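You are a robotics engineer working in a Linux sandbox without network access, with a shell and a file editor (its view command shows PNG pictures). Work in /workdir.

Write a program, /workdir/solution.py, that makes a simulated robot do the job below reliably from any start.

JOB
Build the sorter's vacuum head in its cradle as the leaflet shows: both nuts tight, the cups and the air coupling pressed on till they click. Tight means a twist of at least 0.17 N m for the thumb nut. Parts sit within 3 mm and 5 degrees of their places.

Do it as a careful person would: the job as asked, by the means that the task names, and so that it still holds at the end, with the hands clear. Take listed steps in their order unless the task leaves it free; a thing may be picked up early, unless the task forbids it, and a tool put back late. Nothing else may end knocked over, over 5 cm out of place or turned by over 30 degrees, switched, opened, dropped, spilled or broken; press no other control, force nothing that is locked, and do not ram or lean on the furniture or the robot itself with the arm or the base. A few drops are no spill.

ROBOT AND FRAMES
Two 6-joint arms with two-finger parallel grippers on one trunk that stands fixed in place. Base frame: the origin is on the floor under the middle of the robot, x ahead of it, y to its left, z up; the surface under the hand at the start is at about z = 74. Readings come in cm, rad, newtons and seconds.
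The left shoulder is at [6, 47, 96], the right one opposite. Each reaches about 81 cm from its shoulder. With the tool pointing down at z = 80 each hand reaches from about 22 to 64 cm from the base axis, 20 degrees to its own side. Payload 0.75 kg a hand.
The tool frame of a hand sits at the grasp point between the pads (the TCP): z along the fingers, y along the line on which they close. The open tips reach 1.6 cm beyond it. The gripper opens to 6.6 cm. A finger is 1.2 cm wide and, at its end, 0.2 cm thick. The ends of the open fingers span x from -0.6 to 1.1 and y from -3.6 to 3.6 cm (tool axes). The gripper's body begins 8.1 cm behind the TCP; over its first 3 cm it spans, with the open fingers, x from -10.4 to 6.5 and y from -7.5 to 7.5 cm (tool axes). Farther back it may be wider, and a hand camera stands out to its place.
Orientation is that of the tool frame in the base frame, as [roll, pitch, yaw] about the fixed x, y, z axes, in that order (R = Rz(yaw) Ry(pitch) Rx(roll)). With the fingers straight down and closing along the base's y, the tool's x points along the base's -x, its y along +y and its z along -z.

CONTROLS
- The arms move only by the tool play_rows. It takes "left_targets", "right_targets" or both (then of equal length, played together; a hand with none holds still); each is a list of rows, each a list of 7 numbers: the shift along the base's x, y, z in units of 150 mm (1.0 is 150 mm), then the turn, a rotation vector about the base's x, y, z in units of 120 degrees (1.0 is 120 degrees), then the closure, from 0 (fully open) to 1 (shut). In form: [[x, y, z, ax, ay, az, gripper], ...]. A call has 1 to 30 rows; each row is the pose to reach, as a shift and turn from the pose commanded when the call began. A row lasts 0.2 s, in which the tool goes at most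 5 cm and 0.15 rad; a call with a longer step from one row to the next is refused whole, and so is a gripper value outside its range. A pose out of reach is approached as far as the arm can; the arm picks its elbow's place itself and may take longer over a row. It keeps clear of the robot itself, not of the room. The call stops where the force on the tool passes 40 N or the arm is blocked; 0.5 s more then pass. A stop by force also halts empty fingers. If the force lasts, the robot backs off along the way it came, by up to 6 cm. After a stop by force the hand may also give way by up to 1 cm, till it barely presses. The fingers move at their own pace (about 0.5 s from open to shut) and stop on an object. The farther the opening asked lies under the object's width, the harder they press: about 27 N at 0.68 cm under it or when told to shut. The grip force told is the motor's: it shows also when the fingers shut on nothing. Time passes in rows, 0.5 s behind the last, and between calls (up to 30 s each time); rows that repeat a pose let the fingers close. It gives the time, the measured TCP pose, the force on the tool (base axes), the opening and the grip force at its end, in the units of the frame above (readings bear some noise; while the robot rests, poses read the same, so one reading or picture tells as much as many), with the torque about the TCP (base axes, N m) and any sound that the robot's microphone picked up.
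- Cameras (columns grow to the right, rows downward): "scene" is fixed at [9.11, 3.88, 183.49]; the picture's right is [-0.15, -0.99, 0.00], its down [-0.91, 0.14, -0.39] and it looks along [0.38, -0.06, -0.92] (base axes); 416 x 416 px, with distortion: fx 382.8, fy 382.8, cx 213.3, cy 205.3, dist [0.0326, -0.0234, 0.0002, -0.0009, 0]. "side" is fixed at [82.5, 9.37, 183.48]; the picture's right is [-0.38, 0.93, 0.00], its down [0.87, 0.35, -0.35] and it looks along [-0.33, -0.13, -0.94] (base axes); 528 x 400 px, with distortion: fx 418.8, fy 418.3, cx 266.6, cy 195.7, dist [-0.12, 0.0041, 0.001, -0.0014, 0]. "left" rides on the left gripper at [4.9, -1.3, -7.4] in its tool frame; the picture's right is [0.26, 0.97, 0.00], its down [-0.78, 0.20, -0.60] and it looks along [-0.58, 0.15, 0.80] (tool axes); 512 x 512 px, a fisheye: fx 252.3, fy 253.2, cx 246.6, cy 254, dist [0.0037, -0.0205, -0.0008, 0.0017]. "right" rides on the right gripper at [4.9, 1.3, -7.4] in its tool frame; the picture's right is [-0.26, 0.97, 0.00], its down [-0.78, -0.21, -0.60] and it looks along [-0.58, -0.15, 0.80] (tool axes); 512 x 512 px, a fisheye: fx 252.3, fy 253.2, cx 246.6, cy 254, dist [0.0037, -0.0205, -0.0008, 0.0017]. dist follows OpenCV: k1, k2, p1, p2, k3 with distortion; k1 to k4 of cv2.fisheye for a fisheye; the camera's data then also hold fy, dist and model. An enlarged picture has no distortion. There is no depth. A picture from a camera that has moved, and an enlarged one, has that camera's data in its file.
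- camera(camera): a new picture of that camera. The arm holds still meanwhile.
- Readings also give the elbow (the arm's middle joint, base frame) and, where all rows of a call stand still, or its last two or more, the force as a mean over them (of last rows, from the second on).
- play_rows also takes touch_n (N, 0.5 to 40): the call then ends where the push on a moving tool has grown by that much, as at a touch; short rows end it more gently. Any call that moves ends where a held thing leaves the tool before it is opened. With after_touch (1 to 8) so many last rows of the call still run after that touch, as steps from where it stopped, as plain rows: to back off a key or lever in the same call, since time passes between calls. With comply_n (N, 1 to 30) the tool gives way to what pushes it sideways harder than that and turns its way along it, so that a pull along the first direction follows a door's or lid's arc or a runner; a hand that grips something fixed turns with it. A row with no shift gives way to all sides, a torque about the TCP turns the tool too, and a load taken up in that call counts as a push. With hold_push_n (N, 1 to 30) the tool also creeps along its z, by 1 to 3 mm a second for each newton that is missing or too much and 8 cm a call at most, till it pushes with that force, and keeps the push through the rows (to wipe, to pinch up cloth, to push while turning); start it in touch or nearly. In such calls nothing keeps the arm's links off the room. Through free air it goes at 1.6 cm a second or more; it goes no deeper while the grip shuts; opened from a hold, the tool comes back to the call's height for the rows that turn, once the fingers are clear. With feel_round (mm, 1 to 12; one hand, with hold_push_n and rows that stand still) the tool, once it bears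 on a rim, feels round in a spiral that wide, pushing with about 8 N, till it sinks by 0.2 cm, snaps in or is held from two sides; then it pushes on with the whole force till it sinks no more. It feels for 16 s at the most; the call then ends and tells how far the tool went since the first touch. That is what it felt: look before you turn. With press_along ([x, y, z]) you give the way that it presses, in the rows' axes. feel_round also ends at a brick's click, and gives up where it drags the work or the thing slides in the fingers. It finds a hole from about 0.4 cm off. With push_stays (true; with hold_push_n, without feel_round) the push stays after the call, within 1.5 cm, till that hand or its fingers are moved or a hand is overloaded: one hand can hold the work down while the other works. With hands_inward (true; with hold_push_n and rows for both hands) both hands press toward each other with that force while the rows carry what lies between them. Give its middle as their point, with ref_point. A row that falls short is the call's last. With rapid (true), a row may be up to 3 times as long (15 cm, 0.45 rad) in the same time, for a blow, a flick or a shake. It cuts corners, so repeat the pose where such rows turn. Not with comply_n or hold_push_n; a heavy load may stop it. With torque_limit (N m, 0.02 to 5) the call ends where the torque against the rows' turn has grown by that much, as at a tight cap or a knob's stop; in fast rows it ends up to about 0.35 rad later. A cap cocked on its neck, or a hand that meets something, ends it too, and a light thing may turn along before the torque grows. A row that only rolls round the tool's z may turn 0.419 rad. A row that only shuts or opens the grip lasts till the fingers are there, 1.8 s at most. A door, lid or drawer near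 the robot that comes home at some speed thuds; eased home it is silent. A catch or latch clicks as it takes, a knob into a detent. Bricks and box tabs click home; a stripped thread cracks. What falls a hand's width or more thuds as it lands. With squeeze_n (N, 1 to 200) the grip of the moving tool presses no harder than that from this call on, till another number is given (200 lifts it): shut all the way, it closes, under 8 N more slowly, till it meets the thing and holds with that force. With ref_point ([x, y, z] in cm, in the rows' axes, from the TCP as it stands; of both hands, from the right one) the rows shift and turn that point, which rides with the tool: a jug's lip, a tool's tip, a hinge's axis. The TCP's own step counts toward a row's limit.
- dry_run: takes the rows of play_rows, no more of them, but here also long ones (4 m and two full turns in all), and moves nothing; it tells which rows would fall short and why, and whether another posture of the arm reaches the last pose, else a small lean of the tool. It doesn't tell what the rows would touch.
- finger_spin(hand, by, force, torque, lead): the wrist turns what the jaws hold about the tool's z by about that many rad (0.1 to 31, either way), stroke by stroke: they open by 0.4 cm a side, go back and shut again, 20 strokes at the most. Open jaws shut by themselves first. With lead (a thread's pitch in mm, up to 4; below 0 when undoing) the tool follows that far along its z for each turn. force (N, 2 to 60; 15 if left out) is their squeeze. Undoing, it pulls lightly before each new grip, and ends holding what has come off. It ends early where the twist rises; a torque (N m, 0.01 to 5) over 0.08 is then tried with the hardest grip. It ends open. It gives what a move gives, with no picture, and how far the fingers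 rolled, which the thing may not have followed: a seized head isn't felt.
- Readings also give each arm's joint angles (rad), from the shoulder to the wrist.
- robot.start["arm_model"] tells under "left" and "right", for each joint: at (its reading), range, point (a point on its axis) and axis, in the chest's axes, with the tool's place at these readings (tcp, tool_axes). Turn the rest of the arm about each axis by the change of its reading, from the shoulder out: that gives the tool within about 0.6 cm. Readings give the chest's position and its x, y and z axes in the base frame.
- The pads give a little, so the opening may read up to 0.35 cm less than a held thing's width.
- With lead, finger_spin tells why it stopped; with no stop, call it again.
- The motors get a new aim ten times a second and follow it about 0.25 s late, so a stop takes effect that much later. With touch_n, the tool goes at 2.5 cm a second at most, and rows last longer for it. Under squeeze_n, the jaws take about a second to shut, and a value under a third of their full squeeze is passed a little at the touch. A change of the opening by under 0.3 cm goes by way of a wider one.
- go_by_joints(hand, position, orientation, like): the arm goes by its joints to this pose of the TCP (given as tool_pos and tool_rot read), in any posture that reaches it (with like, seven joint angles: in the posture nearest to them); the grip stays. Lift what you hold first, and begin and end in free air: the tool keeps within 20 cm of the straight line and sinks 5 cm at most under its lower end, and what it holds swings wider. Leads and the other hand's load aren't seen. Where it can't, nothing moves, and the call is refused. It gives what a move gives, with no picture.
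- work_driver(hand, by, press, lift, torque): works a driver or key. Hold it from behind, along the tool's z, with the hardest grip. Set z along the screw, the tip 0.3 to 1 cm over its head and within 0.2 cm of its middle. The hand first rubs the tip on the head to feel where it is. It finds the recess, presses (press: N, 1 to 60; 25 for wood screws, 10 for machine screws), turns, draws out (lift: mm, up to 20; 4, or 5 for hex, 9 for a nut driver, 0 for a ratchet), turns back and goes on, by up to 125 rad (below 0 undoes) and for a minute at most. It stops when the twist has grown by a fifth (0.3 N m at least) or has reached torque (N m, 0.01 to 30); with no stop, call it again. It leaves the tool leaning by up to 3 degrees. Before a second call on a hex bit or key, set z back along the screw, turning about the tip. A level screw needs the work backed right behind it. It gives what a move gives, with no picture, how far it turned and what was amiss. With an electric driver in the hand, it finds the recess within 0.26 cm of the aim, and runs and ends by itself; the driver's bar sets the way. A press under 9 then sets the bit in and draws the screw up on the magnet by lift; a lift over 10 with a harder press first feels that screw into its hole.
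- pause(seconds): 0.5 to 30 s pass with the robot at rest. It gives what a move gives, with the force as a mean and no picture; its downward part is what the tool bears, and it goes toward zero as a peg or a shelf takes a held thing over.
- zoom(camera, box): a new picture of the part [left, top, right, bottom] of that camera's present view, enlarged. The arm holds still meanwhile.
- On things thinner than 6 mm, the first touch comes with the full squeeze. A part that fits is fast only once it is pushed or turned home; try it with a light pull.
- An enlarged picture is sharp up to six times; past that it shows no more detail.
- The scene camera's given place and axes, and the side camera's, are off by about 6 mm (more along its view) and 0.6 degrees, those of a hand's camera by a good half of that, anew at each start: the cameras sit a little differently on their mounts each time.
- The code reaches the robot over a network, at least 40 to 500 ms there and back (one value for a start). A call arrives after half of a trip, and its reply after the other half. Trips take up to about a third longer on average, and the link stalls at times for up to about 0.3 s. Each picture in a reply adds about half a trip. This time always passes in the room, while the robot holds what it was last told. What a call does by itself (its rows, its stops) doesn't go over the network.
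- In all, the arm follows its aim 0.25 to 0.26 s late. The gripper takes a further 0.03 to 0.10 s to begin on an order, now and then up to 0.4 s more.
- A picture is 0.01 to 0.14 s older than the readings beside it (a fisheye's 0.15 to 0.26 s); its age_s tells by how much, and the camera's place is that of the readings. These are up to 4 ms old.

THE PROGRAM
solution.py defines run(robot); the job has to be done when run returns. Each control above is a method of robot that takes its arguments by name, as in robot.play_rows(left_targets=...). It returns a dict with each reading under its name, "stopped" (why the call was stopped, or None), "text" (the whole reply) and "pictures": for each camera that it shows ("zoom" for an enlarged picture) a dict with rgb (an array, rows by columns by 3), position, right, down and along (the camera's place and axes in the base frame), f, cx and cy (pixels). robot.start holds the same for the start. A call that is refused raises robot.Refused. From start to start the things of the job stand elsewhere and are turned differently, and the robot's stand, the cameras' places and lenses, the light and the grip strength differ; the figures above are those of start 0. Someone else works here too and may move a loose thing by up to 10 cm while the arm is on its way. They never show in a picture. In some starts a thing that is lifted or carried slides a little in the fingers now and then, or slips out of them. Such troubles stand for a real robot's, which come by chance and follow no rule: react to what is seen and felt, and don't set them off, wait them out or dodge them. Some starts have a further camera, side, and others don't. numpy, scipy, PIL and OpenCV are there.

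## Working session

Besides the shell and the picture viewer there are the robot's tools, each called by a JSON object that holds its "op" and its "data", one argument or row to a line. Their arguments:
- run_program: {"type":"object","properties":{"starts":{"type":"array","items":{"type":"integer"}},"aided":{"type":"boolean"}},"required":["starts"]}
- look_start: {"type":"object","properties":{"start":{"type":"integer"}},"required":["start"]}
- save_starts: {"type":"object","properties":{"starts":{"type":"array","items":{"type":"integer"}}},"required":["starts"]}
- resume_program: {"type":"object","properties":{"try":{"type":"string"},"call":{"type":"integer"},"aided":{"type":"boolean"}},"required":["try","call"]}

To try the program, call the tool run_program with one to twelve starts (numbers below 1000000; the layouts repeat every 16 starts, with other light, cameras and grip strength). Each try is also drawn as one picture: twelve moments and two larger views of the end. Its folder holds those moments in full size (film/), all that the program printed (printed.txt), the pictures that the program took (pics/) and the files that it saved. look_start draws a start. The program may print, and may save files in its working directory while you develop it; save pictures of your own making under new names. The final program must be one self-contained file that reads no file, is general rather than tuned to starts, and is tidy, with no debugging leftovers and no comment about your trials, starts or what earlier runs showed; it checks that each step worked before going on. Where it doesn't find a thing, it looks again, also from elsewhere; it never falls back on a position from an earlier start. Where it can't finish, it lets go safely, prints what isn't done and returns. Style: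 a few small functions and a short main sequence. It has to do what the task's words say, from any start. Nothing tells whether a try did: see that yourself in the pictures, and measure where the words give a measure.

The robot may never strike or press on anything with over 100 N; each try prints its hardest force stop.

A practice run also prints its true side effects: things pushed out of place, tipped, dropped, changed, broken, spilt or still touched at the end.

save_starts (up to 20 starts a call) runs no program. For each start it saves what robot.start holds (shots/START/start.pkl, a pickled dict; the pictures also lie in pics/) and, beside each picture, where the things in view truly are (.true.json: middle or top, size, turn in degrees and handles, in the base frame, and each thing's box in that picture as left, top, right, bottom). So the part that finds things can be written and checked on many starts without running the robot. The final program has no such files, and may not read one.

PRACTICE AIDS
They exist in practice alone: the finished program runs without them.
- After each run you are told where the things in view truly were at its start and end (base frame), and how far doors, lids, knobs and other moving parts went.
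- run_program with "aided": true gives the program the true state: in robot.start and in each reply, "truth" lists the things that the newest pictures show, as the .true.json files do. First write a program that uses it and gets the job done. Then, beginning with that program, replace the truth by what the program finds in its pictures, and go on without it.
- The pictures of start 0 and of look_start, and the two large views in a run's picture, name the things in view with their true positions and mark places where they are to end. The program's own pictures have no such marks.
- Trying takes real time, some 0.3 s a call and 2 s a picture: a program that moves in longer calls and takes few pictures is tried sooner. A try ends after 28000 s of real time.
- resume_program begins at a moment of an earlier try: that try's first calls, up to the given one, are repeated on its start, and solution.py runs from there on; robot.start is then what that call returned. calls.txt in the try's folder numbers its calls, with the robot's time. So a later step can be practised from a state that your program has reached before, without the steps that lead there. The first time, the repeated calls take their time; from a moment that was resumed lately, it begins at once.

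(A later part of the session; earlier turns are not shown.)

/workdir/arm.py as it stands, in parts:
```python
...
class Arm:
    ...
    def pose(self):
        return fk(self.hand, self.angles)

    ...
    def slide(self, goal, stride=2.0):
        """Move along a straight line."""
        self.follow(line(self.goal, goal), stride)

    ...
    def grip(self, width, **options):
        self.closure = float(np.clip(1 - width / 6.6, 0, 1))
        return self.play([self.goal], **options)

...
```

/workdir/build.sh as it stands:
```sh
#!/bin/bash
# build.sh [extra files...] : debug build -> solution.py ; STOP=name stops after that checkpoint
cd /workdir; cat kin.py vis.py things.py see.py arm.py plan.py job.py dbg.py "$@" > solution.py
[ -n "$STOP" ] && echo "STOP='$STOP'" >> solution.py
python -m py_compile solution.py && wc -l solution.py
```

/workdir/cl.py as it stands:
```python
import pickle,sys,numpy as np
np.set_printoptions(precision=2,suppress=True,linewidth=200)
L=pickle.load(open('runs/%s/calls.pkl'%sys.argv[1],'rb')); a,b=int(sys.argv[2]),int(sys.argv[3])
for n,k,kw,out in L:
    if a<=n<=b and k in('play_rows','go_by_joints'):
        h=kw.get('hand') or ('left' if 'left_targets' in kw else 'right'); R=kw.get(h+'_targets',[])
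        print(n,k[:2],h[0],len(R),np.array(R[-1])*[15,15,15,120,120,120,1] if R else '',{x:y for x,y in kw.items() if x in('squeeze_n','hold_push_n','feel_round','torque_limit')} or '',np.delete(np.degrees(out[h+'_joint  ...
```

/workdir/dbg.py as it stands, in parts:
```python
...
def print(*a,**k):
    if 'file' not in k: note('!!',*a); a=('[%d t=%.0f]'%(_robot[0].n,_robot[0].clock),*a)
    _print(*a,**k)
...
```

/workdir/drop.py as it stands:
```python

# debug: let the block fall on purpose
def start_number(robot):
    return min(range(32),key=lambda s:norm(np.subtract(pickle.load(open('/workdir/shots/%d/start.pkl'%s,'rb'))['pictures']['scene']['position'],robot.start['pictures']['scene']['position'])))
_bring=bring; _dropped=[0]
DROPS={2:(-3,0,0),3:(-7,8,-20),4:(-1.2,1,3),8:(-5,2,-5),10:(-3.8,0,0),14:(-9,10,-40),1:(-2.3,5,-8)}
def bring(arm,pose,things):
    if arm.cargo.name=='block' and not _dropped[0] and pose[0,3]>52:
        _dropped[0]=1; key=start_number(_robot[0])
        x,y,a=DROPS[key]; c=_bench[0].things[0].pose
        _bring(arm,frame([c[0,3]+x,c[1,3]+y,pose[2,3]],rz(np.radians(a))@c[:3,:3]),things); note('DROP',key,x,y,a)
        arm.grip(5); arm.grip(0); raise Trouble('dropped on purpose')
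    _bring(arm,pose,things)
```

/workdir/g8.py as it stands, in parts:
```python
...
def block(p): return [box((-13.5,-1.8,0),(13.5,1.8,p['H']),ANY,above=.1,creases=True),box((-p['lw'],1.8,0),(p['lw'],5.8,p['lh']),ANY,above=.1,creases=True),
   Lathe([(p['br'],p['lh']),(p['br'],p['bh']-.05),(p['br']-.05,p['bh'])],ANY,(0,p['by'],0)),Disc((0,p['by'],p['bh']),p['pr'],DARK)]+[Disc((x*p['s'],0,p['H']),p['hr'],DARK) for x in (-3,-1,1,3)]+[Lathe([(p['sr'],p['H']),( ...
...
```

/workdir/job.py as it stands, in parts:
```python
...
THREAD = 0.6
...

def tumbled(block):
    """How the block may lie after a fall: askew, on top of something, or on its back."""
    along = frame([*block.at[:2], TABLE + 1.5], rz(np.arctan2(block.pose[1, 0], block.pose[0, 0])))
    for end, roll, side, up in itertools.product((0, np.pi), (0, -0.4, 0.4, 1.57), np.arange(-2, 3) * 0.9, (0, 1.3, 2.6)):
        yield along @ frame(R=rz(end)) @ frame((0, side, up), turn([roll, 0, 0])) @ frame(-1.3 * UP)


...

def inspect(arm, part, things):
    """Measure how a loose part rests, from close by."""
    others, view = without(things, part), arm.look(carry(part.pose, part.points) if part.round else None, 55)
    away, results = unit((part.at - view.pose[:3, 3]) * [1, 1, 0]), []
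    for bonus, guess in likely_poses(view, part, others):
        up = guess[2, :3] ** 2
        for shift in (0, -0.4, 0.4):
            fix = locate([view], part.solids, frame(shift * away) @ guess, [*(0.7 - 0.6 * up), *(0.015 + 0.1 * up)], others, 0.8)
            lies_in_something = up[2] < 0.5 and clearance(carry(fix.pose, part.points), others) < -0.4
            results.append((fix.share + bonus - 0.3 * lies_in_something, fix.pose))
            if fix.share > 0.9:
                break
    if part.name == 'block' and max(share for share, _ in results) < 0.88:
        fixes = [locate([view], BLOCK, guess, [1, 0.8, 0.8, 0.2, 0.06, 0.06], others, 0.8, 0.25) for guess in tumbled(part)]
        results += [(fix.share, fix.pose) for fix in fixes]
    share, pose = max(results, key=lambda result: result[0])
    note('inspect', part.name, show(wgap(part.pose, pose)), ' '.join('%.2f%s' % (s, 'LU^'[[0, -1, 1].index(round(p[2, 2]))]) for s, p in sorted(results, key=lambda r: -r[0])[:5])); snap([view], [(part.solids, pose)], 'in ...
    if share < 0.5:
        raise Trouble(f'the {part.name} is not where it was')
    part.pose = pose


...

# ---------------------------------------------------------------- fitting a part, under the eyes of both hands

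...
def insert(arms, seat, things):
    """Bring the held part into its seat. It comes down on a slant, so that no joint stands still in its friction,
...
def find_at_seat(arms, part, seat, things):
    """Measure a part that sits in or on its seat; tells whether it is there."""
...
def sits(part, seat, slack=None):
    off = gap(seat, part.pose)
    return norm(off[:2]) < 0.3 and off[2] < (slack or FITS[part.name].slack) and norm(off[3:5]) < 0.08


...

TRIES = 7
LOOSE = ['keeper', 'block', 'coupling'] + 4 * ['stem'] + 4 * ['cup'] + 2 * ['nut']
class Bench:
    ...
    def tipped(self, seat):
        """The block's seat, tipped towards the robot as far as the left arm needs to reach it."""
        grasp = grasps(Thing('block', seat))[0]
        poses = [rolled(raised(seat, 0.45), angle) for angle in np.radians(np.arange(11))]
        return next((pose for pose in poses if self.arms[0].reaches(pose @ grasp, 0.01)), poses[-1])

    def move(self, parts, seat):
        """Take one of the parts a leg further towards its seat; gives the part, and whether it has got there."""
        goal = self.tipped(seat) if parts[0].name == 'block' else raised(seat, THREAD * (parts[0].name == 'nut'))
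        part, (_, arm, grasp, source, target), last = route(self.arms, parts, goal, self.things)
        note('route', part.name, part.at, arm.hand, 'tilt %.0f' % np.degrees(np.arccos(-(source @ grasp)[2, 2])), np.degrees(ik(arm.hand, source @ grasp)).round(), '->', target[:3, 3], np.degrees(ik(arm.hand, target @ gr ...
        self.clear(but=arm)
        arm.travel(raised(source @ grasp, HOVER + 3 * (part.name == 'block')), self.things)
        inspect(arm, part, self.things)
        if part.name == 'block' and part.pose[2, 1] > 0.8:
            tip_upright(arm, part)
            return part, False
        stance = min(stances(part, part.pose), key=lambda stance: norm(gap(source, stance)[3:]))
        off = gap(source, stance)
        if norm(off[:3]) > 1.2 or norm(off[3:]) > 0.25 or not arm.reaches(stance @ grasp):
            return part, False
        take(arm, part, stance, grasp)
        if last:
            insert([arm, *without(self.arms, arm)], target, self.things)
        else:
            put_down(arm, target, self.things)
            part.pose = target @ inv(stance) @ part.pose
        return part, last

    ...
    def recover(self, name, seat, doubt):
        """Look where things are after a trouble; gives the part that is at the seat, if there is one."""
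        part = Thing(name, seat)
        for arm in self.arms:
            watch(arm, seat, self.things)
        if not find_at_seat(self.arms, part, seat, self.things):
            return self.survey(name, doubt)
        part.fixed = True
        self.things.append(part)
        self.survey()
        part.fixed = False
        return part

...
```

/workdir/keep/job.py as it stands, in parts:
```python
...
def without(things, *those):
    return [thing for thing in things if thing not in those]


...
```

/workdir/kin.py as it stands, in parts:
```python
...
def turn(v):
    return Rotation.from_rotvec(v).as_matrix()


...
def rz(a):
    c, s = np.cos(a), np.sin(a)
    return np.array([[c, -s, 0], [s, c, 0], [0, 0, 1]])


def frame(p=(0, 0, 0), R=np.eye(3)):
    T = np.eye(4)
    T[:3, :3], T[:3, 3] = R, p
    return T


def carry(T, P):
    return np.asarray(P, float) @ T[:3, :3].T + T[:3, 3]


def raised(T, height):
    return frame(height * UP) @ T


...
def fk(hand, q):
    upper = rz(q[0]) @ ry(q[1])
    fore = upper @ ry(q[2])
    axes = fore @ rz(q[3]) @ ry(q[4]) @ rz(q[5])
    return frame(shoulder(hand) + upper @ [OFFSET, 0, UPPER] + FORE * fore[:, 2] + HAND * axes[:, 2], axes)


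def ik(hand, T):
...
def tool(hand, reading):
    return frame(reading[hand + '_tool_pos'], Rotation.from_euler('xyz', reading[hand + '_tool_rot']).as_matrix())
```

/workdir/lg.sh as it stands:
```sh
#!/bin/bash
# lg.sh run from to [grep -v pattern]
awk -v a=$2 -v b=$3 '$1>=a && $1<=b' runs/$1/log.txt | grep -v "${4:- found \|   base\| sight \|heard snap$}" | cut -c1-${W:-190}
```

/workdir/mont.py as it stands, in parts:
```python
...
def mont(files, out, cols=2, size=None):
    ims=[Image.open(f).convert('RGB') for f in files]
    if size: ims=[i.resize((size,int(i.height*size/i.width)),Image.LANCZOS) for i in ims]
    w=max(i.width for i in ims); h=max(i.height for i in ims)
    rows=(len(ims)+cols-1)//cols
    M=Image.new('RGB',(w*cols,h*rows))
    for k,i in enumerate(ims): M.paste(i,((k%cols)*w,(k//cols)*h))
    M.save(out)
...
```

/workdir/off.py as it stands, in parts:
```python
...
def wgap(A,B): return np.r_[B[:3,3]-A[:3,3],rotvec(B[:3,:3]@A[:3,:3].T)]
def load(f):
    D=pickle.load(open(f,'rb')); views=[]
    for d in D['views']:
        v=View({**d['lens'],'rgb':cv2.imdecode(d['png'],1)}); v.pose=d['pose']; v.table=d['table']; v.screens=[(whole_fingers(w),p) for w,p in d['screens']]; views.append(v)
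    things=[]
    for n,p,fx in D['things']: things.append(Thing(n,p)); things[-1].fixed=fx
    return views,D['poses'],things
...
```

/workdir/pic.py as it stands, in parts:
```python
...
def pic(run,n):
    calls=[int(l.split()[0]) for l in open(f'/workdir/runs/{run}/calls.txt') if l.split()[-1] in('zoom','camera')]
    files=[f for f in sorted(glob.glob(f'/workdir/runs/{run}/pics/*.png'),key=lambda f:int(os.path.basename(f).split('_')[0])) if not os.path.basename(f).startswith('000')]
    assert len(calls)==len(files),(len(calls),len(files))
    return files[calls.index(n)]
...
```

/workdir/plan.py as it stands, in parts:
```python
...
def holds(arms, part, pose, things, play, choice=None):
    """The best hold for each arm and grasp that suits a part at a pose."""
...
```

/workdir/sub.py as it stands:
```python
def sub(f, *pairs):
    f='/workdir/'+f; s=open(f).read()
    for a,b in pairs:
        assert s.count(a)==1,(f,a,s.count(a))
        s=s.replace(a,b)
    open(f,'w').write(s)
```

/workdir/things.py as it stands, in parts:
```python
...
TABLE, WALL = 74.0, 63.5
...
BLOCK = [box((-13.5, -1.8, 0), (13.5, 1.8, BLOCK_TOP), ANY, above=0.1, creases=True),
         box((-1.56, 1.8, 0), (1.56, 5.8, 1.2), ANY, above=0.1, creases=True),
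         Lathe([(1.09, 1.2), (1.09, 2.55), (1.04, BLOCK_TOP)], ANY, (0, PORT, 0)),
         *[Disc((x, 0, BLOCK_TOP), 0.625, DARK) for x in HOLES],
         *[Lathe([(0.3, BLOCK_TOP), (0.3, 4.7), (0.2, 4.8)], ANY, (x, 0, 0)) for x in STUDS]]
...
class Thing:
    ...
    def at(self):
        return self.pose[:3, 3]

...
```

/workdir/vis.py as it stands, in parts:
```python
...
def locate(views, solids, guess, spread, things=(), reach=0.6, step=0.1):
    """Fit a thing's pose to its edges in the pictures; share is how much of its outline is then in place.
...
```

```bash
cd /workdir && ls -la solution.py drop.py && for s in 2 3 4 8 10 14; do echo "-- $s"; W=170 ./lg.sh 038_start$s 56 145 ' found [^b]\|   base\| sight \|furnish\|times\|== done\|cradle'; done
```

```text
-rw-r--r-- 1 agent agent   798 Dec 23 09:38 drop.py
-rw-r--r-- 1 agent agent 76347 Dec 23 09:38 solution.py
-- 2
  57   97 !! dropped on purpose; trying again
  67  119 seated block 0.37 [-0.06 0.21 0.19 | -0.5 0.1 -0.0]
  87  131 found block [50.5 -0.5 74. ] 0.89 up 1.0 yaw -93
  87  131 !! no way to take the block to its place; trying again
  91  149 seated block 0.32 [0.01 0.21 0.14 | -1.1 0.2 -0.0]
 111  161 found block [50.5 -0.5 74. ] 0.89 up 1.0 yaw -93
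 111  161 !! no way to take the block to its place; trying again
 115  179 seated block 0.41 [-0.08 0.11 0.24 | -0.4 0.2 0.0]
 135  191 found block [50.5 -0.5 74. ] 0.89 up 1.0 yaw -93
-- 3
  57   97 !! dropped on purpose; trying again
  66  119 seated block 0.38 [-0.03 0.24 0.13 | -0.1 0.0 -0.0]
  86  132 found block [48.75  8.75 74.  ] 0.89 up 1.0 yaw -102
  86  132 route block [48.75  8.75 74.  ] left tilt 40 [-26.  52.  75. -50.  54. -73.] -> [57.18 -0.22 75.77] [ -32.   68.   39.  -40.   53. -101.] True 5.4
  88  145 inspect block [0.71 -0.39 0.50 | -3.1 -12.0 -1.6] 0.92^ 0.92^ 0.92^ 0.92^ 0.92^
  92  162 down l [0.04 -0.05 0.00 | 0.2 -0.2 -0.0] F [-7  4  4] w 5.05 
  93  162 shut l [0.08 -0.09 -0.03 | -0.0 -0.3 -0.3] F [-7  3  4] w 3.6 
  95  166 !! the block slipped out of the fingers; trying again
 105  188 seated block 0.30 [0.15 0.11 1.08 | 0.2 -0.3 -0.0]
 125  201 found block [57.25  4.   74.  ] 0.89 up 1.0 yaw -102
 125  201 !! no way to take the block to its place; trying again
 129  220 seated block 0.31 [0.06 -0.01 0.36 | 0.1 0.1 -0.0]
-- 4
  57  108 !! dropped on purpose; trying again
  67  132 seated block 0.68 [-0.14 0.10 0.87 | 1.6 -3.7 0.1]
  87  145 !! no way to take the block to its place; trying again
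  91  166 seated block 0.68 [-0.11 0.17 0.85 | 1.8 -3.7 0.1]
 111  178 !! no way to take the block to its place; trying again
 115  199 seated block 0.69 [-0.16 0.07 0.90 | 1.7 -3.7 0.1]
 135  212 route block [57.15  0.41 76.06] left tilt 44 [-30.  68.  40. -46.  55. -98.] -> [57.08  0.25 75.74] [ -32.   67.   40.  -40.   54. -101.] True 6.1
 138  230 inspect block [-1.41 0.03 -1.09 | -121.2 -10.4 -123.7] 0.69L 0.55L 0.53L 0.40^ 0.38L
 141  247 !! the left arm did not get there: out of reach; trying again
-- 8
  57  118 !! dropped on purpose; trying again
  67  143 seated block 0.41 [-0.08 0.18 0.11 | 0.1 0.0 -0.0]
  87  156 found block [50.25  2.25 74.  ] 0.91 up 1.0 yaw -96
  87  156 route block [50.25  2.25 74.  ] left tilt 15 [ -41.   68.   33.  -13.   71. -122.] -> [33.  9. 74.] [-48.  41.  88. -18.  56. -67.] False 8.3
  90  179 inspect block [0.93 -0.51 1.96 | -4.0 -3.4 1.3] 0.98^ 0.98^ 0.98^ 0.98^ 0.98^
  90  179 route block [51.18  1.74 75.96] left tilt 44 [-32.  55.  67. -55.  47. -81.] -> [57.1  -0.14 75.77] [ -32.   67.   40.  -40.   53. -101.] True 4.4
  92  193 inspect block [-0.01 0.06 0.04 | 0.1 0.4 0.0] 1.01^
  96  199 down l [0.38 -0.13 0.46 | -0.3 -0.9 0.1] F [-7  4  2] w 4.99 
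  97  201 shut l [0.38 -0.22 0.45 | -0.3 -1.0 0.1] F [-4  4  3] w 3.58 
  99  204 !! the left arm did not get there: stopped in row 4 (left hand): the force on the tool passed its limit at 40 N (the readings are from after the stop); the comm
 102  208 !! the left arm did not get there: stopped in row 4 (left hand): the force on the tool passed its limit at 40 N (the readings are from after the stop); the comm
 106  219 put l [0.26 -0.03 -0.01 | -0.3 -0.9 -0.1] F [-4  3 -3] w 3.58 
 115  241 seated block 0.40 [-0.13 0.16 0.12 | 0.1 0.0 -0.0]
 135  255 found block [39.   31.25 74.  ] 0.87 up 1.0 yaw 150
 135  255 route block [39.   31.25 74.  ] left tilt 0 [-26.  26. 116.   0.  38.   4.] -> [33. 12. 74.] [ -52.   35.   98.   -0.   47. -112.] False 6.0
 137  275 inspect block [0.15 -0.14 -0.04 | 0.1 -0.1 -0.3] 1.03^
 141  282 down l [-0.06 0.10 -0.07 | 0.2 0.3 -0.1] F [-2  2  7] w 4.96 
 142  284 shut l [-0.07 0.01 -0.09 | 0.2 0.2 -0.1] F [ 0  0 11] w 3.57 
-- 10
  56   97 DROP 10 -3.8 0 0
  58   99 !! dropped on purpose; trying again
  68  121 seated block 0.42 [0.03 0.03 0.30 | 0.4 0.2 -0.0]
  88  133 found block [51.25  0.75 74.  ] 0.92 up 1.0 yaw -99
  88  133 !! no way to take the block to its place; trying again
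  92  152 seated block 0.41 [0.03 -0.08 0.39 | -0.0 0.2 -0.0]
 112  163 found block [51.25  0.75 74.  ] 0.92 up 1.0 yaw -99
 112  163 !! no way to take the block to its place; trying again
 116  182 seated block 0.40 [-0.00 -0.06 0.35 | 0.1 0.2 0.0]
 136  194 found block [51.25  0.75 74.  ] 0.92 up 1.0 yaw -99
-- 14
  56   99 DROP 14 -9 10 -40
  58  101 !! dropped on purpose; trying again
  67  122 seated block 0.40 [-0.09 0.10 0.21 | -0.3 0.0 -0.0]
  87  135 found block [46.   11.25 74.  ] 0.88 up 1.0 yaw -120
  87  135 route block [46.   11.25 74.  ] left tilt 40 [-25.  55.  69. -44.  68. -63.] -> [56.36  0.48 75.61] [ -31.   68.   39.  -41.   57. -104.] True 5.1
  89  149 inspect block [0.24 -0.04 -0.03 | -0.1 0.2 -0.9] 1.02^
  93  154 down l [-0.06 -0.05 -0.06 | 0.2 0.0 0.0] F [-7  3  3] w 5.0 
  94  156 shut l [0.06 -0.11 -0.11 | 0.0 -0.0 -0.2] F [-4  1  2] w 3.58 
  99  166 line_up 0.81 [-0.04 -0.09 -0.10 | 0.1 0.4 -0.8]
 101  169 near l [-0.19 0.17 0.05 | -0.0 -0.4 -0.1] F [-14  -2  -2] w 3.58 
 103  172 pressed l [0.01 0.07 -0.26 | -0.2 -0.9 -0.6] F [-6 -2 -4] w 3.58 
 109  177 seated block 0.91 [-0.13 -0.03 -0.04 | -0.2 -0.1 -0.2]
```

```bash
cd /workdir && cat mont.py pic.py; ls runs/038_start2/film runs/038_start2/pics | head -60
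```

```text
import sys
from PIL import Image
def mont(files, out, cols=2, size=None):
    ims=[Image.open(f).convert('RGB') for f in files]
    if size: ims=[i.resize((size,int(i.height*size/i.width)),Image.LANCZOS) for i in ims]
    w=max(i.width for i in ims); h=max(i.height for i in ims)
    rows=(len(ims)+cols-1)//cols
    M=Image.new('RGB',(w*cols,h*rows))
    for k,i in enumerate(ims): M.paste(i,((k%cols)*w,(k//cols)*h))
    M.save(out)
if __name__=='__main__':
    mont(sys.argv[4:], sys.argv[1], int(sys.argv[2]), int(sys.argv[3]) or None)
import sys,glob,os
def pic(run,n):
    calls=[int(l.split()[0]) for l in open(f'/workdir/runs/{run}/calls.txt') if l.split()[-1] in('zoom','camera')]
    files=[f for f in sorted(glob.glob(f'/workdir/runs/{run}/pics/*.png'),key=lambda f:int(os.path.basename(f).split('_')[0])) if not os.path.basename(f).startswith('000')]
    assert len(calls)==len(files),(len(calls),len(files))
    return files[calls.index(n)]
if __name__=='__main__': print(*[pic(sys.argv[1],int(n)) for n in sys.argv[2:]])
runs/038_start2/film:
00_0s.png
01_26s.png
02_47s.png
03_71s.png
04_107s.png
05_131s.png
06_174s.png
07_204s.png
08_269s.png
09_330s.png
10_386s.png
11_460s.png

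runs/038_start2/pics:
000_left.json
000_left.png
000_right.json
000_right.png
000_scene.json
000_scene.png
000_side.json
000_side.png
006_zoom.json
006_zoom.png
007_zoom.json
007_zoom.png
008_scene.json
008_scene.png
009_side.json
009_side.png
012_left.json
012_left.png
014_left.json
014_left.png
017_left.json
017_left.png
020_left.json
020_left.png
026_right.json
026_right.png
028_right.json
028_right.png
031_right.json
031_right.png
034_right.json
034_right.png
038_scene.json
038_scene.png
039_side.json
039_side.png
040_zoom.json
040_zoom.png
041_zoom.json
041_zoom.png
042_zoom.json
042_zoom.png
043_zoom.json
043_zoom.png
044_zoom.json
```

```bash
cd /workdir && cat > /tmp/t.py <<'E'
import sys; sys.path.insert(0,'/workdir')
from pic import pic
from mont import mont
fs=[pic('038_start2',66),pic('038_start3',104),pic('038_start4',66),pic('038_start10',67),'runs/038_start4/o0138_inspect.jpg','runs/038_start8/o0092_inspect.jpg']
mont(fs,'/tmp/m.png',3,480)
E
python /tmp/t.py; python cl.py 038_start3 88 96; python cl.py 038_start8 96 106
```

```text
89 pl l 1 [ 0.    0.    0.    0.    0.   -0.    0.24] {'squeeze_n': 200} [26.2 43.8 74.4 45.6 61.2 81.3] [49.15, 11.9, 83.96] [-4.  2.  1.] 5.05 
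90 pl l 4 [  0.35  -0.45  -1.2   -4.09 -13.01  -1.83   0.24]  [26.9 42.6 83.4 53.9 48.1 62.8] [49.27, 11.59, 81.5] [ 9. -5. -4.] 5.05 
91 pl l 3 [ 0.06 -0.07 -5.13  0.32  0.91 -0.02  0.24]  [27.  47.2 83.  57.3 45.8 57.8] [49.22, 11.47, 77.77] [-5.  4.  3.] 5.05 
92 pl l 3 [ 0.07  0.02 -1.2  -0.19  0.11  0.12  0.24]  [27.  48.9 82.4 58.3 45.2 56.5] [49.32, 11.44, 76.58] [-7.  4.  4.] 5.05 
93 pl l 1 [-0. -0.  0.  0.  0. -0.  1.]  [27.  49.  82.3 58.6 45.2 56. ] [49.35, 11.4, 76.55] [-7.  3.  4.] 3.6 
94 pl l 4 [-0.27  0.16  7.27 -0.03 -0.54 -0.32  1.  ]  [26.9 42.6 83.3 53.  49.  63.4] [48.91, 11.69, 81.36] [  6.  -4. -10.] 3.6 
95 pl l 5 [ 7.3  -6.92 -0.46  1.72  7.33 13.9   1.  ]  [ 30.7  59.6  45.4  38.9  56.3 101.4] [56.76, 4.74, 82.91] [-12.   6.   2.] 0.0 
96 go l 0   [ 30.7  59.7  45.2  38.8  56.4 101.4] [56.8, 4.73, 82.96] [ 3. -2. -0.] 0.0 stopped (left hand): the held thing left the tool; the commanded pose 
96 pl l 3 [ 0.76 -0.41 -0.16 -0.93 -1.49  0.18  0.24]  [31.8 55.  66.2 53.5 47.3 79.7] [51.41, 5.01, 78.3] [-7.  4.  2.] 4.99 
97 pl l 1 [-0.  0.  0.  0.  0.  0.  1.]  [31.9 55.1 66.1 53.5 47.2 79.6] [51.41, 4.92, 78.29] [-4.  4.  3.] 3.58 
98 pl l 4 [-0.26  0.16  7.6  -0.3  -0.71 -0.26  1.  ]  [31.5 54.2 66.6 50.  50.7 83.4] [50.42, 5.86, 78.34] [ 2. -1. -3.] 3.58 stopped in row 4 (left hand): the force on the tool passed its limit a
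99 go l 0   [31.5 54.2 66.6 49.9 50.5 83. ] [50.49, 5.9, 78.3] [-1. -0. -4.] 3.58 
100 pl l 3 [-0.14  0.09  3.77 -0.12 -0.34 -0.12  1.  ]  [31.6 53.6 66.7 47.6 52.4 85.9] [49.91, 6.33, 78.52] [ 16. -10. -16.] 3.58 
101 pl l 25 [ -13.62   26.45    1.47    2.81    1.95 -114.11    1.  ]  [31.4 51.  74.4 47.8 52.3 84.4] [47.13, 8.15, 77.18] [-7.  5. -2.] 3.58 stopped in row 4 (left hand): the force on the tool passed its limit a
102 go l 0   [31.4 51.1 73.9 47.4 52.4 84.4] [47.25, 8.13, 77.2] [-1.  1. -4.] 3.58 
103 pl l 3 [-0.15  0.1   3.67 -0.09 -0.28 -0.12  1.  ]  [31.4 48.4 74.  45.6 54.1 87.1] [47.38, 8.17, 79.55] [ 10.  -6. -12.] 3.58 
104 pl l 24 [  -5.71   21.85   -0.45   -2.38   -1.15 -112.66    1.  ]  [ 26.8  47.9  71.3  -1.8 100.6  -4.9] [41.67, 29.68, 81.7] [-4.  2. -3.] 3.58 
105 pl l 3 [ 0.18 -0.09 -4.03 -0.23 -0.4  -0.05  1.  ]  [26.8 53.1 69.9 -1.8 96.9 -4.9] [41.95, 29.55, 77.6] [-5.  3. -3.] 3.58 
106 pl l 3 [-0.49  0.28 -0.99  0.65  0.82  0.09  1.  ]  [26.7 53.7 70.8 -2.1 95.5 -4.8] [41.71, 29.81, 76.71] [-4.  3. -3.] 3.58 
```

View /tmp/m.png

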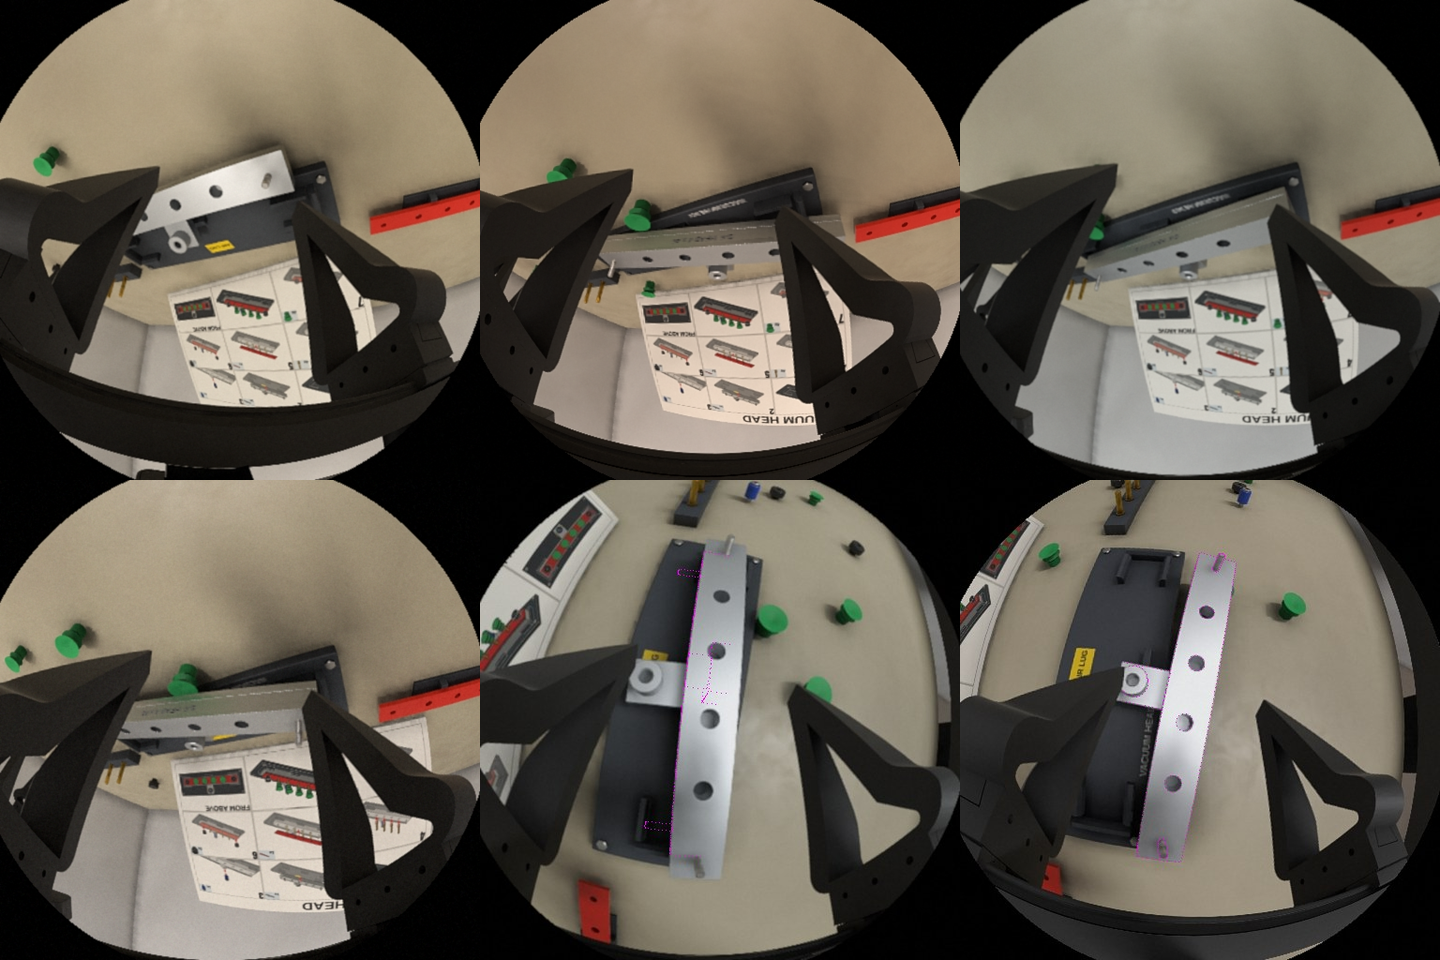

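```bash
cd /workdir && cat > k19.py <<'E'
exec(open('/workdir/off.py').read())
def torques(h,o):
    q=ik(h,tool(h,o)); T=fk(h,q); W=np.r_[o[h+'_wrist_force'],o[h+'_moment']]; out=[]
    for d in np.eye(6)*1e-5:
        g=wgap(T,fk(h,q+d))*1e5; out.append(W@np.r_[g[:3]/100,g[3:]])
    return np.array(out)
if __name__=='__main__':
  A=[]
  for d in sorted(glob.glob('runs/03[4678]_start*')):
    L=pickle.load(open(d+'/calls.pkl','rb'))
    for n,k,kw,o in L:
        if k!='play_rows' or 'hold_push_n' in kw: continue
        h='left' if 'left_targets' in kw else 'right'; t=torques(h,o); A.append(t)
        if abs(t[1])>9 or o['stopped'] and '40 N' in o['stopped']: print(d[5:],n,h[0],t.round(1),o[h+'_wrist_force'],o[h+'_moment'],o[h+'_width'],'%.1f'%(kw[h+'_targets'][-1][2]*15),(o['stopped'] or '')[:60])
  print(np.percentile(A,[0.1,1,10,50,90,99,99.9],axis=0).round(2))
E
OMP_NUM_THREADS=1 python k19.py | tail -50; python - <<'E'
exec(open('/workdir/k19.py').read().split("if __name__")[0])
for run,a,b in (('038_start8',95,104),('036_start24',496,505),('034_start15',66,76)):
    for n,k,kw,o in pickle.load(open('runs/%s/calls.pkl'%run,'rb')):
        if a<=n<=b and k!='zoom' and k!='camera': print(run,n,k[:2],'%.1f'%o['clock'],torques('left',o).round(1),np.degrees(ik('left',tool('left',o))).round(1),o['right_tool_pos'])
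E
```

```text
034_start15 70 l [-1.9  2.7  3.2  0.4  2.1 -0. ] [-11.1, 5.5, -1.4] [0.0, -0.18, 0.22] 3.56 2.0 stopped in row 3 (left hand): the force on the tool passed i
034_start15 73 l [-1.8  2.8  2.3  0.2  1.2  0. ] [-5.5, 1.3, -3.1] [-0.08, -0.07, 0.0] 3.56 4.3 stopped in row 3 (left hand): the force on the tool passed i
036_start24 500 l [-0.1  0.   0.6 -0.1  0.5 -0.1] [-2.1, 1.3, 0.7] [0.05, 0.15, 0.05] 2.42 1.5 stopped in row 3 (left hand): the force on the tool passed i
038_start8 98 l [ 0.5  1.5  0.4  0.3 -0.3 -0. ] [2.1, -0.6, -2.8] [0.14, 0.13, -0.1] 3.58 7.6 stopped in row 4 (left hand): the force on the tool passed i
038_start8 101 l [-0.9  2.8  3.5  0.9  1.5 -0. ] [-7.3, 4.7, -1.9] [0.11, 0.02, 0.0] 3.58 1.5 stopped in row 4 (left hand): the force on the tool passed i
[[-2.07 -5.09 -4.5  -0.55 -3.58 -0.42]
 [-1.57 -3.71 -3.79 -0.37 -2.88 -0.33]
 [-0.6  -1.33 -1.97 -0.17 -1.53 -0.06]
 [-0.01  0.21  0.64 -0.    0.23 -0.  ]
 [ 0.53  2.09  2.61  0.18  2.02  0.04]
 [ 1.4   4.15  4.41  0.53  2.92  0.07]
 [ 2.35  5.15  5.36  0.87  3.79  0.11]]
038_start8 95 pl 197.8 [-1.  -0.6  1.7  0.3  1.8  0. ] [-31.8  54.   67.5 -52.6  48.6 -81.2] [21.82, -52.07, 106.42]
038_start8 96 pl 199.3 [-1.1  0.1  1.8  0.3  1.6  0.1] [-31.8  55.   66.1 -53.4  47.4 -79.7] [21.82, -52.07, 106.42]
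038_start8 97 pl 200.6 [ 0.1 -0.6  1.   0.3  1.1 -0. ] [-31.9  55.1  66.1 -53.4  47.2 -79.8] [21.82, -52.07, 106.43]
038_start8 98 pl 202.4 [ 0.5  1.5  0.4  0.3 -0.3 -0. ] [-31.5  54.2  66.6 -50.   50.6 -83.5] [21.8, -52.07, 106.44]
038_start8 99 go 203.5 [-0.6  2.4  1.5  0.4  0.3  0. ] [-31.5  54.2  66.6 -50.   50.5 -83. ] [21.8, -52.07, 106.44]
038_start8 100 pl 205.2 [ 2.3  6.2 -0.8  0.6 -3.7  0.1] [-31.6  53.5  66.8 -47.6  52.3 -85.9] [21.8, -52.07, 106.44]
038_start8 101 pl 207.0 [-0.9  2.8  3.5  0.9  1.5 -0. ] [-31.4  51.   74.3 -47.8  52.4 -84.4] [21.8, -52.06, 106.44]
038_start8 102 go 208.1 [ 0.1  2.6  1.8  0.6  0.3 -0.1] [-31.5  51.1  73.9 -47.3  52.4 -84.5] [21.8, -52.07, 106.44]
038_start8 103 pl 209.7 [ 1.3  4.7 -0.2  0.5 -2.4 -0. ] [-31.4  48.4  73.9 -45.5  54.1 -87.2] [21.8, -52.06, 106.44]
038_start8 104 pl 215.7 [ 0.1  2.   2.  -0.   0.4 -0. ] [-26.8  47.8  71.4   1.8 100.4   4.8] [21.79, -52.06, 106.44]
036_start24 496 pl 997.9 [ 0.2  0.9  2.8  0.   2.  -0. ] [-37.6  48.4  60.4  -1.7  41.4   5.1] [45.27, -5.22, 91.01]
036_start24 497 pl 1005.2 [ 0.3 -1.8  0.   0.   0.4 -0. ] [-37.7  49.7  62.6  -2.1  35.5   5.3] [45.25, -5.22, 90.99]
036_start24 498 go 1006.2 [-0.1  0.4  1.1 -0.1  0.6 -0. ] [-37.7  49.6  62.7  -2.2  35.5   5.5] [45.26, -5.22, 91.0]
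036_start24 499 pl 1007.6 [-0.9  6.4  0.6 -0.  -1.5  0.1] [-37.7  49.2  62.3  -2.1  38.1   5.5] [45.27, -5.2, 91.02]
036_start24 500 pl 1009.1 [-0.1  0.   0.6 -0.1  0.5 -0.1] [-37.5  48.2  63.3  -2.5  39.7   6.3] [45.27, -5.19, 91.03]
036_start24 501 go 1010.1 [ 0.   1.  -0.3 -0.1 -0.5 -0. ] [-37.5  48.2  63.1  -2.5  39.7   6.3] [45.27, -5.2, 91.03]
036_start24 502 pl 1016.1 [-0.1 -0.3 -1.8 -0.1 -1.2 -0. ] [-37.5  48.2  63.1  -2.7  39.6   6.6] [23.26, -52.02, 107.21]
036_start24 503 pl 1017.1 [ 0.3  0.1 -1.5  0.  -1.1  0. ] [-37.5  48.2  63.1  -2.7  39.6   6.6] [22.03, -52.08, 106.98]
036_start24 504 pl 1018.5 [-0.2  2.6  1.4 -0.1  0.2 -0. ] [-37.5  45.6  62.   -2.4  43.2   6.4] [21.99, -52.07, 106.94]
036_start24 505 pl 1021.9 [ 0.3 -0.8  0.4 -0.1  0.5 -0. ] [-60.2  38.6  85.3  27.4  32.8 -48.4] [21.96, -52.09, 106.88]
034_start15 66 pl 141.0 [-1.5  3.7  4.4  0.7  3.  -0. ] [ -32.    64.5   39.9  -42.1   53.2 -106.4] [44.46, -11.07, 85.78]
034_start15 67 pl 143.9 [ 0.8 -3.5 -1.3 -0.3  0.7 -0. ] [ -31.7   65.6   39.8  -44.2   51.7 -104.7] [44.47, -11.02, 85.79]
034_start15 68 go 145.0 [-1.2  4.9  4.3  1.   2.1  0. ] [ -31.8   65.5   39.7  -44.1   51.6 -104.6] [44.48, -11.02, 85.78]
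034_start15 69 pl 146.3 [ 2.5  5.9  1.   0.9 -2.7 -0.1] [ -31.7   65.5   39.7  -43.6   52.3 -105.4] [44.48, -11.01, 85.78]
034_start15 70 pl 147.7 [-1.9  2.7  3.2  0.4  2.1 -0. ] [ -31.7   65.4   40.8  -43.9   52.1 -104.7] [44.48, -11.0, 85.77]
034_start15 71 go 148.8 [-1.4  4.2  3.5  0.8  1.6  0.1] [ -31.7   65.4   40.7  -43.8   52.1 -104.7] [44.48, -11.0, 85.77]
034_start15 72 pl 154.6 [-0.9  3.4  2.6  0.6  1.1  0. ] [ -31.7   65.4   40.5  -43.9   52.2 -104.6] [21.74, -52.53, 106.54]
034_start15 73 pl 156.5 [-1.8  2.8  2.3  0.2  1.2  0. ] [ -31.9   65.5   39.8  -42.6   53.2 -105.8] [21.63, -52.47, 106.49]
034_start15 74 go 157.6 [ 0.7  2.1  1.1  0.4  0.  -0.1] [ -31.9   65.3   39.2  -42.6   53.3 -105.7] [21.63, -52.48, 106.5]
034_start15 75 pl 159.3 [ 1.4 -0.5 -1.6  0.1 -1.6  0.1] [ -31.9   65.4   39.6  -42.7   53.  -105.5] [21.64, -52.48, 106.5]
034_start15 76 pl 161.0 [ 1.2  0.3 -1.8 -0.  -2.3  0. ] [ -31.8   61.2   39.7  -40.8   56.3 -108.6] [21.64, -52.48, 106.51]
```

```bash
cd /workdir && python - <<'E'
from sub import sub
s=open('job.py').read()
a=s.index('def tumbled('); b=s.index('def inspect(')
s=s[:a]+s[b:]
a=s.index('# ---------------------------------------------------------------- fitting')
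s=s[:a]+'''# ---------------------------------------------------------------- the block after a fall

def rolled(pose, angle, pivot=(0, 0, 1.3)):
    """The block's pose, turned about its length so that the lug rises."""
    return pose @ frame(pivot, turn([angle, 0, 0])) @ frame(np.negative(pivot))


def find_tumbled(view, block, things):
    """Fit a block that may lie askew, on top of something or on its back."""
    along = frame([*block.at[:2], TABLE + 0.2], rz(np.arctan2(block.pose[1, 0], block.pose[0, 0])))
    ways = itertools.product((0, np.pi), (0, -0.4, 0.4, 1.57), np.arange(-2, 3) * 0.9, (0, 1.3, 2.6))
    guesses = [rolled(along @ frame(R=rz(end)) @ frame((0, side, up)), roll) for end, roll, side, up in ways]
    for reach in (1.2, 0.8):
        fixes = [locate([view], BLOCK, guess, [1, 0.8, 0.8, 0.2, 0.1, 0.1], things, reach, 0.25) for guess in guesses]
        guesses = [fix.pose for fix in sorted(fixes, key=lambda fix: -fix.share)[:12]]
    return [(fix.share, fix.pose) for fix in fixes if fix.share > 0.7]


def graspable(arms, block, things):
    """The nearest pose to the block's at which it can be gripped; the fingers right it as they close."""
    changes = sorted(itertools.product(np.arange(16) * 0.05, (0, 0.5, 2.6)), key=lambda change: 4 * change[0] + change[1])
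    poses = (raised(rolled(block.pose, angle), up) for angle, up in changes)
    return next((pose for pose in poses if holds(arms, block, pose, without(things, block), 1.4)), block.pose)


def tip_upright(arm, block):
    """Push a block that lies on its back over by its lug."""
    arm.grip(0)
    for height, beside in ((9, 4.8), (5, 4.8), (5, -1.5), (11, -1.5)):
        arm.slide(frame(carry(block.pose, (0, height, beside)), arm.goal[:3, :3]))
    arm.grip(6.6)
    block.pose = rolled(block.pose, -np.pi / 2, (0, -1.8, 0))


'''+s[a:]
open('job.py','w').write(s)
sub('job.py',
("""        fixes = [locate([view], BLOCK, guess, [1, 0.8, 0.8, 0.2, 0.06, 0.06], others, 0.8, 0.25) for guess in tumbled(part)]
        results += [(fix.share, fix.pose) for fix in fixes]
""","""        results += find_tumbled(view, part, others)
"""),
("rolled(raised(seat, 0.45), angle) for","rolled(raised(seat, 0.45), angle, (0, -1.8, 0)) for"),
("""        goal = self.tipped(seat) if parts[0].name == 'block' else raised(seat, THREAD * (parts[0].name == 'nut'))
""","""        goal, heavy = raised(seat, THREAD * (parts[0].name == 'nut')), parts[0].name == 'block'
        if heavy:
            goal, parts[0].pose = self.tipped(seat), graspable(self.arms, parts[0], self.things)
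"""),
("HOVER + 3 * (part.name == 'block'))","HOVER + 3 * heavy)"),
("""        if part.name == 'block' and part.pose[2, 1] > 0.8:
            tip_upright(arm, part)
            return part, False
""","""        if heavy and part.pose[2, 1] > 0.95:
            tip_upright(arm, part)
            return part, False
        if heavy:
            part.pose = graspable(self.arms, part, self.things)
"""),
("""        if not find_at_seat(self.arms, part, seat, self.things):
            return self.survey""","""        if not find_at_seat(self.arms, part, seat, self.things) or name == 'block' and not sits(part, seat):
            return self.survey"""))
E
cat > /tmp/t.py <<'E'
exec(open('/workdir/off.py').read())
import time
for f in sys.argv[1:]:
    views,poses,things=load('runs/%s_inspect.pkl'%f); part=[t for t in things if t.name=='block'][0]; others=without(things,part); view=views[0]
    t0=time.time(); R=sorted(find_tumbled(view,part,others),key=lambda r:-r[0])
    print(f,part.at,'%.1fs'%(time.time()-t0),np.round([r[0] for r in R],2))
    for sc,p in R[:1]+R[-1:]: print('  %.2f'%sc,carry(p,(0,2,2.4)),p[2,:3],'yaw %.0f'%np.degrees(np.arctan2(p[1,0],p[0,0])))
E
export OMP_NUM_THREADS=1; python /tmp/t.py 038_start4/o0138 038_start3/o0088 038_start8/o0090 > /tmp/a & python /tmp/t.py 036_start21/o0089 036_start21/o0162 036_start21/o0209; wait; cat /tmp/a; grep -h 'inspect block' runs/03[4678]*/log.txt | sed 's/.*\] //' | cut -c1-4 | sort | uniq -c | tr '\n' ' '
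```

```text
036_start21/o0089 [36.   22.25 74.  ] 10.8s [0.91 0.9  0.9  0.9 ]
  0.91 [35.29 23.29 77.82] [0. 1. 0.] yaw -141
  0.90 [35.29 23.29 77.82] [0. 1. 0.] yaw -141
036_start21/o0162 [35. 23. 74.] 9.0s [0.75 0.75 0.74 0.74 0.74]
  0.75 [35.1  23.28 77.86] [-0.01  1.   -0.09] yaw -141
  0.74 [35.11 23.28 77.86] [-0.01  1.   -0.09] yaw -141
036_start21/o0209 [35.   23.25 74.  ] 8.6s [0.72 0.72 0.72 0.72 0.72 0.71 0.7 ]
  0.72 [35.09 23.27 77.88] [-0.01  1.   -0.1 ] yaw -141
  0.70 [36.55 21.57 77.72] [ 0.    1.   -0.05] yaw 39
038_start4/o0138 [57.15  0.41 76.06] 10.3s [0.95 0.95 0.95 0.95 0.95 0.95 0.95 0.82 0.82 0.81 0.81 0.81]
  0.95 [58.49  1.41 79.03] [ 0.01 -0.01  1.  ] yaw -84
  0.81 [54.51  1.02 79.06] [-0.01  0.01  1.  ] yaw 96
038_start3/o0088 [48.75  8.75 74.  ] 9.4s [0.92 0.92 0.92 0.92 0.92 0.92 0.92 0.92 0.92 0.92 0.92 0.92]
  0.92 [50.86  8.04 77.28] [0.01 0.22 0.98] yaw -104
  0.92 [50.86  8.04 77.28] [0.01 0.22 0.98] yaw -104
038_start8/o0090 [50.25  2.25 74.  ] 9.5s [0.97 0.97 0.97 0.97 0.97 0.97 0.97 0.97 0.97 0.97 0.97 0.97]
  0.97 [53.02  1.75 78.48] [0.07 0.06 1.  ] yaw -95
  0.97 [53.02  1.75 78.48] [0.07 0.06 1.  ] yaw -95
      2 0.46       1 0.47       1 0.48       2 0.49       1 0.59       2 0.64       1 0.69       1 0.92       2 0.96       5 0.97       2 0.98       6 0.99       7 1.00       8 1.01       6 1.02       6 1.03       1 1.04 
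```

```bash
cd /workdir && grep -c 'def graspable' job.py && sed -i 's/^TRIES = 7/TRIES = 7/' job.py && echo "TRIES=4" > few.py && STOP=block ./build.sh drop.py few.py
```

```text
1
1594 solution.py
```

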